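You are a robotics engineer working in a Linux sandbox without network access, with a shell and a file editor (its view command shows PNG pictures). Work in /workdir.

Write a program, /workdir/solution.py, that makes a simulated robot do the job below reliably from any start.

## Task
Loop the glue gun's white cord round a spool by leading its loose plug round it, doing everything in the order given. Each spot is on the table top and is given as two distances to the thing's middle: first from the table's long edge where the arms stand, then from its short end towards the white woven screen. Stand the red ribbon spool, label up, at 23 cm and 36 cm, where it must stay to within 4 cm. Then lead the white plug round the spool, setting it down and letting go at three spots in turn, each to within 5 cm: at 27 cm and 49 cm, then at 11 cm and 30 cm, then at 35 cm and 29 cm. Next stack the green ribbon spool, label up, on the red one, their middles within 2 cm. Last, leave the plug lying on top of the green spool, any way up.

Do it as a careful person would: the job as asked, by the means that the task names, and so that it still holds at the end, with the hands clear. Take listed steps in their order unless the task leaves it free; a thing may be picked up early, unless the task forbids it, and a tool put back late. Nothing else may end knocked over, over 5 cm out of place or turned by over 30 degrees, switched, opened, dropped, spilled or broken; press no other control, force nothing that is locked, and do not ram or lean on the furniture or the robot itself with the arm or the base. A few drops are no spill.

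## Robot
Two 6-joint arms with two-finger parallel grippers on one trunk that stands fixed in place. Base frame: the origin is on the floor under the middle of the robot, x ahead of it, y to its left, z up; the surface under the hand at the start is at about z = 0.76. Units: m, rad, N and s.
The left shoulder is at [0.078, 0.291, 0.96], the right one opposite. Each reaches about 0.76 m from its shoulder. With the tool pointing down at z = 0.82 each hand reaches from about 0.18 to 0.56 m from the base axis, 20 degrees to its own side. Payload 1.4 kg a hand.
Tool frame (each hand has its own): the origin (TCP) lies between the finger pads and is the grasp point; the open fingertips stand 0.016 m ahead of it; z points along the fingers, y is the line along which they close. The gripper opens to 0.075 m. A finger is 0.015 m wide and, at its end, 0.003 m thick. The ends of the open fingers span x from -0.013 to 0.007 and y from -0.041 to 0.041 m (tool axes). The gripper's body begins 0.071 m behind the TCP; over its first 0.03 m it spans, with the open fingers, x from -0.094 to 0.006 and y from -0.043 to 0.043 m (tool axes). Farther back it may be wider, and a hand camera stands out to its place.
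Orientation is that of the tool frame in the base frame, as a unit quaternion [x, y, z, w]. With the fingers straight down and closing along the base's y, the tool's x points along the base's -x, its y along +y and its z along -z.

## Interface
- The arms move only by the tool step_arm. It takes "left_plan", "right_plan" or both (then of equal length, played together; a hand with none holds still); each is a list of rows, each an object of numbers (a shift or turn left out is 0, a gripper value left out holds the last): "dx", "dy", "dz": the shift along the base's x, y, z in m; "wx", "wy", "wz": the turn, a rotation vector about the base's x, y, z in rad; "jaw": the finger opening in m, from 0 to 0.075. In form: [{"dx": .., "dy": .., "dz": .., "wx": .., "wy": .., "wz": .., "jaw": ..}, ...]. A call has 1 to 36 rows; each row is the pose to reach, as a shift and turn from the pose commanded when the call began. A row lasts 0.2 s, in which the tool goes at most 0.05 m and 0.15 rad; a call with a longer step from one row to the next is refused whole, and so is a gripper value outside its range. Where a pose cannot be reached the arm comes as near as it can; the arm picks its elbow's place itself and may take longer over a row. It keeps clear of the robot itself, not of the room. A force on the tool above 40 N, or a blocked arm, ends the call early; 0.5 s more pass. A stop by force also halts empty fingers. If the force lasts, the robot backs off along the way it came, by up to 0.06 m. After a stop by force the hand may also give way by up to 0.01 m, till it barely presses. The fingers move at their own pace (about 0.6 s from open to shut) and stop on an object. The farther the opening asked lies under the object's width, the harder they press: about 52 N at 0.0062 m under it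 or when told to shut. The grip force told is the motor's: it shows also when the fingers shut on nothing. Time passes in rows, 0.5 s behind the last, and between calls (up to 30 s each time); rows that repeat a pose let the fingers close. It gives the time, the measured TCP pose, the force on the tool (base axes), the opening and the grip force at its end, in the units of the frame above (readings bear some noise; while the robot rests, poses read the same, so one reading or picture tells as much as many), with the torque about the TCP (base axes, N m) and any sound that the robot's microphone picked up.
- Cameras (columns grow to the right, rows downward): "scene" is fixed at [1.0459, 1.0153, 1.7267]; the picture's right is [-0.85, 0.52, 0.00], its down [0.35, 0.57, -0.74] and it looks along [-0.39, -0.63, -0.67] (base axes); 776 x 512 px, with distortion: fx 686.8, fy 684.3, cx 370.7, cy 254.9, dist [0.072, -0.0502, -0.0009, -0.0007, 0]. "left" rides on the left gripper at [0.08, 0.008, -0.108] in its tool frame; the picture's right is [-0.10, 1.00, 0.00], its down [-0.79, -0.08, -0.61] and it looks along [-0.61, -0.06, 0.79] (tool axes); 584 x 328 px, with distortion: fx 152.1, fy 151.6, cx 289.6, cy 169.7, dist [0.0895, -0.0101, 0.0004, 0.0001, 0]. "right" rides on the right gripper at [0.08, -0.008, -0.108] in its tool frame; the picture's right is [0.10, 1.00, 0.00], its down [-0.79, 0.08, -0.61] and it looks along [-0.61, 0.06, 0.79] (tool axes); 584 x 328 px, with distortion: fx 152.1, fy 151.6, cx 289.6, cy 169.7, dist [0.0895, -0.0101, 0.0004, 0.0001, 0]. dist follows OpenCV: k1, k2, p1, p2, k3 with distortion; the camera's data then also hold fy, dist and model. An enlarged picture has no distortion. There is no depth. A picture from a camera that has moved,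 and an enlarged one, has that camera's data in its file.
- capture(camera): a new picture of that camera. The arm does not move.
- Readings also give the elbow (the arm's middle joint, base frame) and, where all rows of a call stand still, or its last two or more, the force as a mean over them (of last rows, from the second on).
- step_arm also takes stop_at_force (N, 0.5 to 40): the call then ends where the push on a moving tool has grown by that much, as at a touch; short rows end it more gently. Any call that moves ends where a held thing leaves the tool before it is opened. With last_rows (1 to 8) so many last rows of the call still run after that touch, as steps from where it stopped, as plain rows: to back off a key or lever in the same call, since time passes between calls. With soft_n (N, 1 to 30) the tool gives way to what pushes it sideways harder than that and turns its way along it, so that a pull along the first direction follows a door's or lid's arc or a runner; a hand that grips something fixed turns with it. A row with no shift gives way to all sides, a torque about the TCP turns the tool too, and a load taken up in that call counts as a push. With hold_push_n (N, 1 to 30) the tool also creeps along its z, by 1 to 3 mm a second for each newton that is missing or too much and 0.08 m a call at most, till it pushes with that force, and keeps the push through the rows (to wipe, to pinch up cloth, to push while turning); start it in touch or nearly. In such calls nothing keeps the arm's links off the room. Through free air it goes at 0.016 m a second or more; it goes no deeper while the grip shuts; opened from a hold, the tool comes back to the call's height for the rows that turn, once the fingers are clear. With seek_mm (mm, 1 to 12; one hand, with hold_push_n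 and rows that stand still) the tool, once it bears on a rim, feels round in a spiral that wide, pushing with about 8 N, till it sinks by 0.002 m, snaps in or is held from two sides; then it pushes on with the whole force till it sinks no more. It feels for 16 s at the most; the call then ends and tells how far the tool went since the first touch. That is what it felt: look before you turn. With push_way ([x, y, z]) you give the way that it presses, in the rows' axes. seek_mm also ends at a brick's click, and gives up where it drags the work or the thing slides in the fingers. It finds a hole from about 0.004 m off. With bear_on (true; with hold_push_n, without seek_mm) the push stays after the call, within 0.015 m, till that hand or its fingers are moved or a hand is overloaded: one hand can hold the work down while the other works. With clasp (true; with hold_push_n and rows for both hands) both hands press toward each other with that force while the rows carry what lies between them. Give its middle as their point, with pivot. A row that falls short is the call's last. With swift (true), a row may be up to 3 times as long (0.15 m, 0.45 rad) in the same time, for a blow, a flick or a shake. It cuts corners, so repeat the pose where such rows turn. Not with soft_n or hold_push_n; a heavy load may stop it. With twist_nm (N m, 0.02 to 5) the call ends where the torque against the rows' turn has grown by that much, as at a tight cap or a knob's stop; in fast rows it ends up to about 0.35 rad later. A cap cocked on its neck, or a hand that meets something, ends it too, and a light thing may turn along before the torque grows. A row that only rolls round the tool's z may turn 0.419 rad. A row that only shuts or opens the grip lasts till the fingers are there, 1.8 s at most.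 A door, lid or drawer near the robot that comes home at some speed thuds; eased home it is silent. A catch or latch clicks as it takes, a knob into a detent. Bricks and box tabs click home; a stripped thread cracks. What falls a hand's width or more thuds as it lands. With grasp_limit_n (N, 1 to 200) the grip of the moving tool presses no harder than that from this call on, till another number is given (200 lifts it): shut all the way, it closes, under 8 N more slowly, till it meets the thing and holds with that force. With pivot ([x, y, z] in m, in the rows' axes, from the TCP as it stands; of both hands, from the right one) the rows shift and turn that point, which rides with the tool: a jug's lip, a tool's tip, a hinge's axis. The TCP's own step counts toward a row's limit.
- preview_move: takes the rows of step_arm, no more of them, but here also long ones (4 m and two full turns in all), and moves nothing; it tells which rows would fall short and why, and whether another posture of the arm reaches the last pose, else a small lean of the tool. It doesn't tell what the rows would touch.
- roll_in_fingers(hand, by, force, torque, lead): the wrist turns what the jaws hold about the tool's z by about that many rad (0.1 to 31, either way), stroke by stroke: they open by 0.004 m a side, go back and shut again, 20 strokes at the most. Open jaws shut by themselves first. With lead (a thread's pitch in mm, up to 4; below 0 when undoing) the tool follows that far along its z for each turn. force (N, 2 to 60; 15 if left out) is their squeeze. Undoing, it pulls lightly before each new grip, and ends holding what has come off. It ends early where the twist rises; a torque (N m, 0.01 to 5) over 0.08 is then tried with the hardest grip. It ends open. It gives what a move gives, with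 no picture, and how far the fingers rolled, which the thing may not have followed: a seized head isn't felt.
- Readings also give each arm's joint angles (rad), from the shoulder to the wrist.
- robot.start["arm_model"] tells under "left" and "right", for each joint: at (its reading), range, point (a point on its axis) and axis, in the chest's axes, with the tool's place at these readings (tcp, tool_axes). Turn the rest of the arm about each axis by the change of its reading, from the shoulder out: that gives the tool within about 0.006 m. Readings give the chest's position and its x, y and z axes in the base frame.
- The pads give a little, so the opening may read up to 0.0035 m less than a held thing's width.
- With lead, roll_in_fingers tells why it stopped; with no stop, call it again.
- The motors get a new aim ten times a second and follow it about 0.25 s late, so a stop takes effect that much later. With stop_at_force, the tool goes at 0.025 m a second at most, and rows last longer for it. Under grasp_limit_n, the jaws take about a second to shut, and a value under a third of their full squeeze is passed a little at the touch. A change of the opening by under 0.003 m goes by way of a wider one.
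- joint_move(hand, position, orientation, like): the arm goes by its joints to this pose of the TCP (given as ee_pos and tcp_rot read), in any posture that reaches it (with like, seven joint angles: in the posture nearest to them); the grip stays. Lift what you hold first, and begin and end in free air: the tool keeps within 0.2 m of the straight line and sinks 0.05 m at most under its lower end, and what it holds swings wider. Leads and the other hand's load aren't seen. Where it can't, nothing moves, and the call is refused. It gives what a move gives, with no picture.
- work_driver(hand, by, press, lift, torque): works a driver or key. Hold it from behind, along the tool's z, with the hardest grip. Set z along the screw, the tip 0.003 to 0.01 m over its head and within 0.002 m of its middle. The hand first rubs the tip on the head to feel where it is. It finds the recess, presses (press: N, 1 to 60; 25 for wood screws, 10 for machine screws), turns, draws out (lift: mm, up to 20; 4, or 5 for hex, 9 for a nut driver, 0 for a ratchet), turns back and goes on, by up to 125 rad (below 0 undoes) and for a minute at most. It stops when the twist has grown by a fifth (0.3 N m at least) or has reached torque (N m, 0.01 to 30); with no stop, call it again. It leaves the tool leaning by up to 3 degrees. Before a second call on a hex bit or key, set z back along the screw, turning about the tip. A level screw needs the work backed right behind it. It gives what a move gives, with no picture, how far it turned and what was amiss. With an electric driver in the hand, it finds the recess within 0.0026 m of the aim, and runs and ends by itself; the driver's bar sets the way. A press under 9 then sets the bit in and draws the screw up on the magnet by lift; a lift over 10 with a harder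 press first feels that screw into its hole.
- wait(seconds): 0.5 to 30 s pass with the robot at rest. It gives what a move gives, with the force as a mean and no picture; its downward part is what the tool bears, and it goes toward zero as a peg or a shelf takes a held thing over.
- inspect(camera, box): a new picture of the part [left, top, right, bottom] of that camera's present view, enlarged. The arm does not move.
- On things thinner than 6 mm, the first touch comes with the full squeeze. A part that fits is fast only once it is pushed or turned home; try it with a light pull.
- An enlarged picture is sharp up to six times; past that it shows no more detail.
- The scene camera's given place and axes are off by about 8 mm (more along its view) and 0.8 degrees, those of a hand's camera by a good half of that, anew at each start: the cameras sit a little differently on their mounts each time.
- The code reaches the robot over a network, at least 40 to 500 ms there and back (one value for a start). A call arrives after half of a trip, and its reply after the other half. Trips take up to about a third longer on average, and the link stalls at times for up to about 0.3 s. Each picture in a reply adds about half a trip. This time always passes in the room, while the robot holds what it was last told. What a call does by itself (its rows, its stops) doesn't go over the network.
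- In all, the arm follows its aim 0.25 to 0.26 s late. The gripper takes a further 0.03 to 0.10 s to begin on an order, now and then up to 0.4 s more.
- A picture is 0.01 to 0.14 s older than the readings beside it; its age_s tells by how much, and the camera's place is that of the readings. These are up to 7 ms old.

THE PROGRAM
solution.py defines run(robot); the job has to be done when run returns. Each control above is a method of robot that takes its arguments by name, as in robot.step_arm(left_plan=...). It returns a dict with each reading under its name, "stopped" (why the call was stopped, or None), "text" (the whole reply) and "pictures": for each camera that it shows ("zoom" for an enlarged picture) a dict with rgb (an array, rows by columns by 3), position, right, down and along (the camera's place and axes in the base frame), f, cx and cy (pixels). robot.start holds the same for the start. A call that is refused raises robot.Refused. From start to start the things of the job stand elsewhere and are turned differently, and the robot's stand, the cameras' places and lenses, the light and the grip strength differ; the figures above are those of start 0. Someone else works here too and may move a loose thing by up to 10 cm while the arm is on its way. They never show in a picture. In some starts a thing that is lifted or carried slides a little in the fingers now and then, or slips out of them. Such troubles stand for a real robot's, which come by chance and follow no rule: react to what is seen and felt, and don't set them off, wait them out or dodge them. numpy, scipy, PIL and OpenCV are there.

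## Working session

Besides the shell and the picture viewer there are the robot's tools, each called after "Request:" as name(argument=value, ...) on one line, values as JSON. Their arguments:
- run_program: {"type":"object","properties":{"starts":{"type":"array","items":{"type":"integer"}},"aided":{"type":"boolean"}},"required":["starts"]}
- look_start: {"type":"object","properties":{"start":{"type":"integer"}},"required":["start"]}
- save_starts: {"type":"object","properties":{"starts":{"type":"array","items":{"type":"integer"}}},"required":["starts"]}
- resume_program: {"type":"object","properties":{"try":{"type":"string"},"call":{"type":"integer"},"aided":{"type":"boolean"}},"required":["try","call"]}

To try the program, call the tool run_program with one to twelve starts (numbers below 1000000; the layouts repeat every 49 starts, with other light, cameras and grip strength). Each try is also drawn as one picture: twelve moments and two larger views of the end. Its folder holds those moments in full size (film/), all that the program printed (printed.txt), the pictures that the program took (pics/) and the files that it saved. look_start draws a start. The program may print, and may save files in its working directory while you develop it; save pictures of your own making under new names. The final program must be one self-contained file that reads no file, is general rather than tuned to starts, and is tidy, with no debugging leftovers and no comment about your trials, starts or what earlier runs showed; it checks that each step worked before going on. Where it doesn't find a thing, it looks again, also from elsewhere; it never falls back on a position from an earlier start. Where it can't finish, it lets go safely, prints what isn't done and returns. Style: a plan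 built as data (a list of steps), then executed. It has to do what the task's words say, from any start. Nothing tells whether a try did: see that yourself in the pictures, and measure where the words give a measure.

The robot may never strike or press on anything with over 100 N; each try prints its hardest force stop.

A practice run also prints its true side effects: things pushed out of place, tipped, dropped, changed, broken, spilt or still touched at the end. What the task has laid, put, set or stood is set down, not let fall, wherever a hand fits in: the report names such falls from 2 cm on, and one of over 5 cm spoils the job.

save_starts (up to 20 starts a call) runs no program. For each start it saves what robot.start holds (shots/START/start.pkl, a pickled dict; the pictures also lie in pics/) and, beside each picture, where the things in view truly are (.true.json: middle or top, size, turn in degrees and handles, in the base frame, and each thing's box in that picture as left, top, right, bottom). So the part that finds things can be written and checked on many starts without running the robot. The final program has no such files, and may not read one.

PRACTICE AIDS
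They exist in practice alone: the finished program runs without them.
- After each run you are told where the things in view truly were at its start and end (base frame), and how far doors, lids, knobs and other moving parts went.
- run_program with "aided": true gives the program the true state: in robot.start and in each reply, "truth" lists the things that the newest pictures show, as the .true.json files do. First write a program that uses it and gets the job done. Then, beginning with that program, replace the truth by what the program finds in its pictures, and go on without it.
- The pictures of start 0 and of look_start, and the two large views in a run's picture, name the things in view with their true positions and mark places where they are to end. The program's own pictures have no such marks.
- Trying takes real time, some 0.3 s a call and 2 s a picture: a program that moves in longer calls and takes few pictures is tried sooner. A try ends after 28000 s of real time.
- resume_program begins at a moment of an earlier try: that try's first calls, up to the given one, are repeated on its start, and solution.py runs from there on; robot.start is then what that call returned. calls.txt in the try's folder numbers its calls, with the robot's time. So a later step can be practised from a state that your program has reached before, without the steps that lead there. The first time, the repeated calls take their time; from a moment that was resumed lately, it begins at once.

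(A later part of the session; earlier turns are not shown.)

```bash
cd /workdir && sed -n 1,24p solution.py && sed -n 1156,1453p solution.py
```

```text
"""Lead the glue gun's plug round the red spool, stack the green spool on that and lay the plug on top."""
import re
from collections import namedtuple

import cv2
import numpy as np
from scipy import ndimage
from scipy.spatial.transform import Rotation

UP = np.array([0.0, 0.0, 1.0])
FLAT = np.array([1.0, 1.0, 0.0])
TABLE_Z = 0.76
TRAVEL_Z = 0.895  # the hand's lowest point stays above this between places
PLINTH_X, PLINTH_Z = 0.152, 0.845  # the front and the top of the robot's own plinth

# Sizes of the things, in metres.
SPOOL_RADIUS, RIBBON_RADIUS, LABEL_RADIUS, SPOOL_HEIGHT = 0.035, 0.031, 0.028, 0.034
OTHER_COLOUR = {"red": "green", "green": "red"}

# The hand, in its tool frame.
OPEN = 0.075
FINGERTIP = np.array([0.007, 0.0, 0.016])


class Job(SpoolWork):
    """Finding and moving the plug, and the job as a whole."""

    def __init__(self, robot):
        super().__init__(robot)
        self.plug_seen_by = self.plug_start = self.easy_heading = None
        self.second_look = False

    def plug_level(self):
        return self.plug.centre[2] - plug_height(self.plug.rot, self.plug.centre[2] - 0.03)

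    def locate_plug(self, hand, guess, within):
        """Measure the plug from two places with a hand's camera; True if both pictures show it near the guess."""
        levels = [TABLE_Z] + sorted(top[2] for top in self.spools.values() if gap(top, guess) < within + 0.02)[-1:]
        side, self.plug_seen_by = 0.07 * np.sign(hand.reach.base[1]), None
        self.overlook(hand, guess, -side)
        first = hand.look(guess, within + 0.035)
        found = [(level, find_plug(first, guess, within, level)) for level in levels]
        found = [(level, plugs) for level, plugs in found if plugs[0].score > PLUG_FAINT]
        if not found:
            return False
        middle = np.mean([plugs[0].centre for _, plugs in found], axis=0)
        for place, aside in ((middle, side), (guess + [0.0, 0.04, 0.0], -side)):
            self.overlook(hand, place, aside, first)
            second = hand.look(middle, 0.045 + 0.02 * len(found))
            agreed = [agreed_plug([first, second], [plugs, find_plug(second, plugs[0].centre, 0.03, level)], level, levels[-1])
                      for level, plugs in found]
            agreed = [plug for plug in agreed if plug and not any(
                gap(plug.centre, top) < SPOOL_RADIUS and plug.centre[2] < top[2] - 0.02 for top in self.spools.values())]
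            if agreed:
                self.plug, self.plug_seen_by = max(agreed, key=lambda plug: plug.score), hand
            if agreed or max(plugs[0].score for _, plugs in found) < PLUG_CLEAR:
                break
        return bool(agreed)

    def search_plug(self, hand=None):
        """Look for the plug where it was last, then over the table outwards from there, then near there again."""
        last = self.plug.centre if self.plug else self.spot(0.4, 0.48, 0.025)
        if self.plug and self.locate_plug(hand or self.nearer_hand(last), last, 0.05):
            return
        spots = [self.spot(a, b, 0.025) for a, b in zip(*grid(np.arange(0.06, 0.55, 0.12), np.arange(0.06, 0.85, 0.12)))]
        tops = [top + 0.025 * UP for top in self.spools.values()]
        spots = sorted([at_height(last, TABLE_Z + 0.025)] + spots + tops, key=lambda spot: gap(spot, last))
        for spot in spots + spots[:6]:
            if self.locate_plug(self.nearer_hand(spot), spot, 0.08):
                return
        raise Unfinished("the plug was not found")

    def find_things(self):
        self.search_spool("green")
        self.search_spool("red")
        self.search_plug()
        self.plug_start, self.plug_seen_by = self.plug.centre, None

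    def plug_grip(self):
        """The point at which to grip the plug as it lies, and the level direction in which the fingers close."""
        _, centre, rot = self.plug
        side = unit(np.cross(UP, rot[:, 1]) if abs(rot[2, 1]) < 0.7 else rot[:, 0] * FLAT)
        middle = centre + side * (plug_extent(rot, side) - plug_extent(rot, -side)) / 2
        return middle + UP * np.clip(self.plug_level() + 0.028 - centre[2], 0.0, 0.012), side

    def plug_way(self, places):
        """The grip's places for carrying the plug: up from where it lies, then a little above each of these."""
        grip = self.plug_grip()[0]
        first = at_height(grip, max(places[0][2], self.plug_level()))
        return np.array([first, *places]) + (grip[2] - self.plug.centre[2] + plug_extent(self.plug.rot, -UP) + 0.018) * UP

    def plan_carry(self, hand, places, turns):
        """The best grasp and orientations for carrying the plug over these places, turning it as told."""
        (grip, side), way, obstacles = self.plug_grip(), self.plug_way(places), self.obstacles("plug")
        flip, lean = grid([0, np.pi], np.arange(-1.2, 1.21, 0.1))
        square = tool_rotation(heading(side) + np.pi / 2 + flip, 0, 0, 0)
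        square = Rotation.from_rotvec(np.outer(lean, side)).as_matrix() @ square
        twist, tip = grid(np.r_[-1.1, -0.8, np.arange(-0.5, 0.51, 0.1), 0.8, 1.1], np.arange(-0.8, 0.81, 0.1))
        skews = Rotation.from_rotvec(np.outer(twist, UP) + np.outer(tip, np.cross(side, UP)))
        grasps = skews.as_matrix()[None] @ square[:, None]
        pos = grip - grasps @ PLUG_GRIP + max(TABLE_Z - self.plug_level(), 0.0) * UP
        take = np.maximum(*(strain(hand, pos + part * back_off(grasps), grasps, obstacles) for part in (0.0, 0.8)))
        # Round a plug that lies half rolled over, the fingers tip with it, so that they pass above its pins.
        rolled = np.arctan2(-self.plug.rot[2, 0], self.plug.rot[2, 2])
        skew = np.hypot(twist, tip - np.sign(rolled) * np.interp(abs(rolled), (0.4, 0.6, 1.0, 1.12), (0.0, 0.25, 0.25, 0.0)))
        take += skew + 2 * np.clip(skew - 0.3, 0.0, 0.25) + self.mistrust(hand, grasps)

        extra = np.arange(-2.4, 2.41, 0.15)
        angles = np.r_[0.0, turns] + np.outer(extra, np.linspace(0, 1, len(way) + 1)[1:])
        rots = turn_z(angles)[None] @ square[:, None, None]
        strains = strain(hand, way - rots @ PLUG_GRIP, rots, obstacles)
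        put = strains[..., -1] + 0.1 * np.minimum(strains[..., :-1], 3).sum(-1) + 0.8 * extra ** 2
        rolls = hand.reach.wrist_angles(way - rots @ PLUG_GRIP, rots)[..., 3]
        put += np.where((abs(np.diff(rolls)) < 2.5).all(-1), 0.0, np.inf)
        jump = abs(hand.reach.wrist_angles(pos, grasps)[..., 3, None] - rolls[:, None, :, 0]) > 2.5
        total = np.where(jump, np.inf, take[:, :, None] + put[:, None] + 0.4 * abs(lean)[:, None, None])
        i, j, k = np.unravel_index(total.argmin(), total.shape)
        return Carry(total.min(), hand, grasps[i, j], rots[i, k])

    def choose_carry(self, places, turns):
        """The easiest carry by either hand, planned on that hand's own measure of the plug."""
        if self.plug_seen_by is None:
            self.search_plug()
        carries = [self.plan_carry(hand, places, turns) for hand in self.hands]
        for carry in sorted(carries, key=lambda carry: carry.cost + 0.2 * (carry.hand is not self.plug_seen_by)):
            if carry.hand is not self.plug_seen_by:
                self.search_plug(carry.hand)
                carry = self.plan_carry(carry.hand, places, turns)
            if carry.cost < 10:
                return carry
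        raise Unfinished("the plug is out of reach")

    def follow_plug(self, hand, within, doubt):
        """Renew the plug's place from where the hand stands now; True if it shows there, lying as before."""
        view = hand.look(self.plug.centre, within + 0.035)
        plug = track_plug(view, self.plug, within, self.plug_level())
        if plug.score < PLUG_FAINT / 2 or angle_between(plug.rot, self.plug.rot) > min(0.15 + 3 * plug.score, 0.6):
            return False
        self.plug = self.plug._replace(centre=view.nearest(plug.centre, self.plug.centre, np.array(doubt), 0.007))
        return True

    def grip_plug(self, hand, rot):
        """Bring the fingers round the plug's body, feel for the table beside it and shut them; True if they hold it."""
        def hover(distance):
            grip = self.plug_grip()[0] - rot @ PLUG_GRIP
            return at_height(grip, max(grip[2], level - tips + 0.001)) + distance * back_off(rot)

        planned, level, self.plug_seen_by = self.plug.centre, self.plug_level(), None
        tips = (hand_outline(OPEN) @ rot.T)[:, 2].min()
        self.take_turn(hand)
        hand.travel(hover(1.5), rot, OPEN)
        seen = self.follow_plug(hand, 0.04, (0.011, 0.011, 0.013))
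        self.second_look = not self.second_look and (not seen or gap(self.plug.centre, planned) > 0.035)
        if self.second_look:
            return False
        hand.follow([(hover(0.8), rot)], spare=0.003)
        hand.settle(hover(0.8), rot, (0.005, 0.004, 0.006), 3)
        if level < TABLE_Z + 0.015:
            level = np.clip((TABLE_Z + self.plug_level()) / 2, TABLE_Z - 0.01, TABLE_Z + 0.01)
            hand.shift(at_height(hover(0.0), level + 0.018 - tips) - hand.pose()[0])
            level = min(hand.touch_down(level + 0.005 - tips, 0.012, 0.014) + tips, TABLE_Z + 0.024)
        self.plug = self.plug._replace(centre=self.plug.centre + (level - 0.002 - self.plug_level()) * UP)
        self.follow_plug(hand, 0.025, (0.008, 0.008, 0.004))
        for rise in (0.0, 0.007):
            place = hover(0.0) + rise * UP
            if gap(place, hand.pose()[0]) > 0.005:
                # Pushed sideways on the table, the hand would stick and later jump: it comes down afresh instead.
                hand.shift(place + 0.018 * UP - hand.pose()[0])
                hand.settle(place + 0.01 * UP, rot, (0.005, 0.004, 0.005), 1)
            hand.shift(place - hand.pose()[0])
            hand.settle(place, rot, (0.003, 0.004, 0.003), 3)
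            shut = hand.set_jaw(0.0, PLUG_FORCE)
            if rise or hand.opening() < PIN_TIP_WIDTH:
                break
            hand.set_jaw(OPEN)
        if shut and PLUG_WIDTHS[0] < hand.opening() < PLUG_WIDTHS[1]:
            return True
        self.failed_grasps.append((hand, rot))
        self.let_go(hand)
        return False

    def let_go(self, hand):
        """Open the fingers slowly, so that the plug settles between them, and draw them back."""
        if hand.opening() > PLUG_WIDTHS[0]:
            hand.send([{"jaw": opening} for opening in np.repeat(np.arange(hand.opening() + 0.004, OPEN, 0.004), 2).tolist() + [OPEN]])
        hand.set_jaw(OPEN)
        hand.follow([(hand.aim[0] + 1.7 * back_off(hand.aim[1]), hand.aim[1])])

    def pass_over(self, hand, pose):
        """Take the hand that holds the plug to a pose, rising on the way as far as it must to miss the spools."""
        (pos, rot), rises = hand.way([pose], 0.02), np.arange(0, 0.1, 0.005)
        free = clearance(pos + rises[:, None, None] * UP, rot, self.obstacles("plug")) > 0.002
        hand.follow(list(zip(pos + np.outer(ndimage.maximum_filter1d(rises[free.argmax(0)], 3), UP), rot)), 0.025)

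    def carry_plug(self, carry, places, relative=False):
        """Carry the plug over these places and set it down at the last; returns how many of them it got to.

        Relative places were measured together with the plug, and are corrected as its place is.
        """
        hand, planned, reached = carry.hand, self.plug.centre, -1
        if not self.grip_plug(hand, carry.grasp):
            return 0
        way = self.plug_way(places) + relative * (self.plug.centre - planned) * FLAT
        hand.shift((0.02 + 3 * hand.play()) * UP)
        for pose in zip(way - carry.rots @ PLUG_GRIP + np.outer(np.arange(len(way)) == 0, 3 * hand.play() * UP), carry.rots):
            self.pass_over(hand, pose)
            if hand.opening() < PLUG_WIDTHS[0]:
                self.plug = self.plug._replace(centre=at_height(hand.pose()[0], TABLE_Z + 0.025))
                break
            reached += 1
        else:
            self.failed_grasps = []
            hand.settle(*pose, (0.004, 0.004, 0.01), 2)
            hand.touch_down(pose[0][2] - 0.018, 0.01)
            self.plug = self.plug._replace(centre=at_height(hand.pose()[0], places[-1][2] + 0.025))
        self.let_go(hand)
        return max(reached, 0)

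    def lead_plug(self, spot, route):
        """Lead the plug along a route (spots, heights and turns in degrees) until it is seen lying at the spot."""
        goal = self.spot(*spot)
        places, turns = [self.spot(*row[:3]) for row in route], np.radians([row[3] for row in route])
        for attempt in range(12):
            carry = self.choose_carry(places, turns)
            done = self.carry_plug(carry, places)
            self.search_plug(carry.hand)
            miss = (goal - self.plug.centre) * FLAT
            if done < len(places):
                places, turns = places[done:], turns[done:] - np.r_[0, turns][done]
            elif gap(miss, 0.0) < min(0.022 + 0.003 * attempt, 0.04) and self.plug_level() < TABLE_Z + 0.02:
                if self.easy_heading is None:
                    self.easy_heading = heading(self.plug.rot[:, 1]) - 0.35
                return gap(miss, 0.0)
            else:
                lift = (0.06 if gap_to_way(self.spools["red"], self.plug.centre, goal) < 0.07 else 0.0) * UP
                places, turns = [goal + 0.03 * unit(miss) + lift, goal + 0.012 * unit(miss)], np.zeros(2)
        raise Unfinished("the plug would not stay at its spot")

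    def plug_on_top(self, within):
        top = self.spools["green"]
        return gap(self.plug.centre, top) < within and self.plug.centre[2] > top[2] - 0.012

    def plug_stays(self, hand, within):
        """True if the plug is seen well on the green spool or, where it can't be made out, hides much of its label."""
        found = self.locate_plug(hand, self.plug.centre, 0.04)
        top = self.see_spool(hand, "green")
        if top is None:
            top = self.study_spool(hand, "green")
        if not found:
            return label_hidden(hand.look(top, 0.06), "green", top) > 0.25
        overhang = max(top[2] - 0.012 - self.plug_level(), 0.0)
        return self.plug_on_top(within - overhang / 2)

    def lay_plug(self, spot, aside, rest):
        """Lay the plug on the stack, after drawing slack into the cord, until it is seen to stay there."""
        retreat, drift = [(*rest, 0.1, 0), (*rest, 0.0, 0)], 0.0
        for attempt in range(8):
            if self.plug_seen_by is None:
                self.search_plug()
            top = self.spools["green"]
            if gap(self.plug.centre, top) < 0.085 and (self.plug.rot[2, 1] < -0.87 or not self.plug_on_top(0.04)):
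                # It hangs over the rim or has slid off: lay it afresh, aiming a little the other way.
                drift = unit((self.plug.centre - top) * FLAT)
                self.lead_plug(rest, retreat)
            pull = unit((self.plug_start - top) * FLAT)
            turn = np.clip(wrap(self.easy_heading - heading(self.plug.rot[:, 1])), -0.8, 0.8) if attempt == 0 else 0.0
            # Let go, the plug yields to the cord's pull and, if it stands upright on its pins, tips towards its sleeve.
            tipping = (self.plug.rot[2, 2] > 0.7) * np.interp(self.plug.rot[2, 1], (-0.45, -0.1), (-0.5, 1.0))
            sway = pull + drift + tipping * unit(turn_z(turn) @ self.plug.rot[:, 1] * FLAT)
            route = np.array([(self.plug.centre - top) * FLAT + 0.07 * UP, 0.1 * UP - 0.08 * pull, 0.01 * UP - 0.007 * sway, -0.007 * sway])
            carry = self.choose_carry(top + route, [0.0, turn, turn, turn])
            on_top = self.plug_on_top(0.06)
            if on_top or self.hover_over(carry.hand, "green", carry.rots[-1]):
                self.carry_plug(carry, self.spools["green"] + route, on_top)
            if self.study_spool(carry.hand, "green")[2] < STACK_Z - 0.02:
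                self.study_spool(carry.hand, "red")
            offset = self.stack_offset(carry.hand)
            if offset is None or gap(offset, 0.0) > 0.017 or gap(self.spools["red"], self.spot(*spot)) > 0.029:
                self.search_plug()
                if gap(self.plug.centre, [self.spot(*spot), *self.spools.values()]).min() < 0.085:
                    self.lead_plug(rest, retreat)
                self.stack_spools(spot, aside)
            elif self.plug_stays(carry.hand, min(0.026 + 0.002 * attempt, 0.032)):
                return
        raise Unfinished("the plug would not stay on the green spool")


# Spots: from the table's long edge and from its short end. Routes add the plug's height and its turn in degrees.
# The springy cord would push the light spool off its spot, so the routes round it lift the cord clear of it.
RED_SPOT, HANDOVER_SPOT, ASIDE_SPOT = (0.23, 0.36), (0.16, 0.4), (0.24, 0.08)
PLUG_SPOTS = [(0.27, 0.49), (0.11, 0.30), (0.35, 0.29)]
PLAN = [
    ("check how the hand cameras sit", Job.check_cameras, {}),
    ("measure the table", Job.measure_table, {}),
    ("find the spools and the plug", Job.find_things, {}),
    ("stand the green spool between the hands", Job.stand_spool, dict(colour="green", spot=HANDOVER_SPOT, tolerance=0.04)),
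    ("match the hands' measures", Job.match_hands, dict(colour="green")),
    ("stand the green spool out of the cord's way", Job.stand_spool, dict(colour="green", spot=ASIDE_SPOT, tolerance=0.04)),
    ("stand the red spool at its spot", Job.stand_spool, dict(colour="red", spot=RED_SPOT, tolerance=0.012)),
    ("lead the plug to the first spot", Job.lead_plug, dict(spot=PLUG_SPOTS[0], route=[
        (0.31, 0.5, 0.01, 0), (0.2, 0.51, 0.01, -5), (0.26, 0.495, 0.0, -15)])),
    ("lead the plug to the second spot", Job.lead_plug, dict(spot=PLUG_SPOTS[1], route=[
        (0.13, 0.45, 0.16, -10), (0.06, 0.28, 0.14, -25), (0.105, 0.295, 0.11, -25), (0.107, 0.3, 0.0, -25)])),
    ("lead the plug to the third spot", Job.lead_plug, dict(spot=PLUG_SPOTS[2], route=[
        (0.11, 0.28, 0.18, 0), (0.23, 0.21, 0.16, -5), (0.365, 0.27, 0.1, -10), (0.353, 0.287, 0.0, -10)])),
    ("stack the green spool on the red one", Job.stack_spools, dict(spot=RED_SPOT, aside=ASIDE_SPOT)),
    ("lay the plug on the green spool", Job.lay_plug, dict(spot=RED_SPOT, aside=ASIDE_SPOT, rest=PLUG_SPOTS[2])),
]


def run(robot):
    job = Job(robot)
    for done, (name, step, details) in enumerate(PLAN):
        try:
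            miss = step(job, **details)
        except (Unfinished, robot.Refused) as trouble:
            print(f"Stopped: {trouble}. Not done: {'; '.join(left for left, _, _ in PLAN[done:])}.")
            break
        print(f"Done: {name}." if miss is None else f"Done: {name}, seen {100 * miss:.1f} cm off.")
    else:
        print("Not done: winding the cord itself round the spool; it was lifted clear so that the spool keeps its spot.")
    job.clear_hands()
```

```bash
cd /workdir && ls runs | tail -8 && ls runs/057* | head -30 && cat dev/gun.py && nproc
```

```text
057_start820016
057_start820018
057_start820025
057_start820029
057_start820033
057_start820039
057_start820042
057_start820046
runs/057_start820003:
calls.txt
film
film.png
pics
printed.txt
solution.py

runs/057_start820005:
calls.txt
film
film.png
pics
printed.txt
solution.py

runs/057_start820011:
calls.txt
film
film.png
pics
printed.txt
solution.py

runs/057_start820013:
calls.txt
film
film.png
pics
printed.txt
import glob,cv2,json,sys,numpy as np
ORG={}
for l in range(49):
    f=glob.glob(f'/workdir/shots/{l}/**/*scene*.true.json',recursive=True)
    T=json.load(open(f[0])); T=T if isinstance(T,list) else T.get('things',T)
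    e=[t for t in T if t['name']=='craft table far end']; ORG[l]=np.r_[np.array(e[0]['top'][:2])+[-0.12,-0.14],0.76]
out=[]
for r in sum([sorted(glob.glob(f'/workdir/runs/{a}_*')) for a in sys.argv[1:]],[]):
    F=sorted(glob.glob(r+'/film/*.png')); J=sorted(glob.glob(r+'/pics/*scene.json'))
    if not F or not J: continue
    c=json.load(open(J[0])); l=int(r.split('start')[1])%49
    d=ORG[l]+[0.39,0,0.07]-np.array(c['position']); z=d@c['along']; u=np.array([d@c['right']/z*c['f']+c['cx'],d@c['down']/z*c['f']+c['cy']])*400/512+[17,0]
    x,y=u.astype(int)+100; a,b=[np.pad(cv2.imread(f),((100,100),(100,100),(0,0)))[y-45:y+45,x-55:x+55] for f in (F[0],F[-1])]
    g=lambda i:cv2.medianBlur(i,5).astype(float)
    out.append((float((abs(g(a)-g(b)).max(2)>25).mean()),r.split('/')[-1],l,a,b))
out.sort(key=lambda o:-o[0]); print(len(out),[(round(o[0],3),o[1],o[2]) for o in out[:18]])
o=[]
for s,n,l,a,b in out[:18]:
    im=cv2.resize(np.hstack([a,b]),None,fx=1.4,fy=1.4); cv2.putText(im,f'{n} L{l}',(3,12),0,0.42,(255,0,255),1); o.append(im)
while len(o)%6:o.append(o[0]*0)
cv2.imwrite('/workdir/dev/b.png',np.vstack([np.hstack(o[i:i+6]) for i in range(0,len(o),6)]))
2
```

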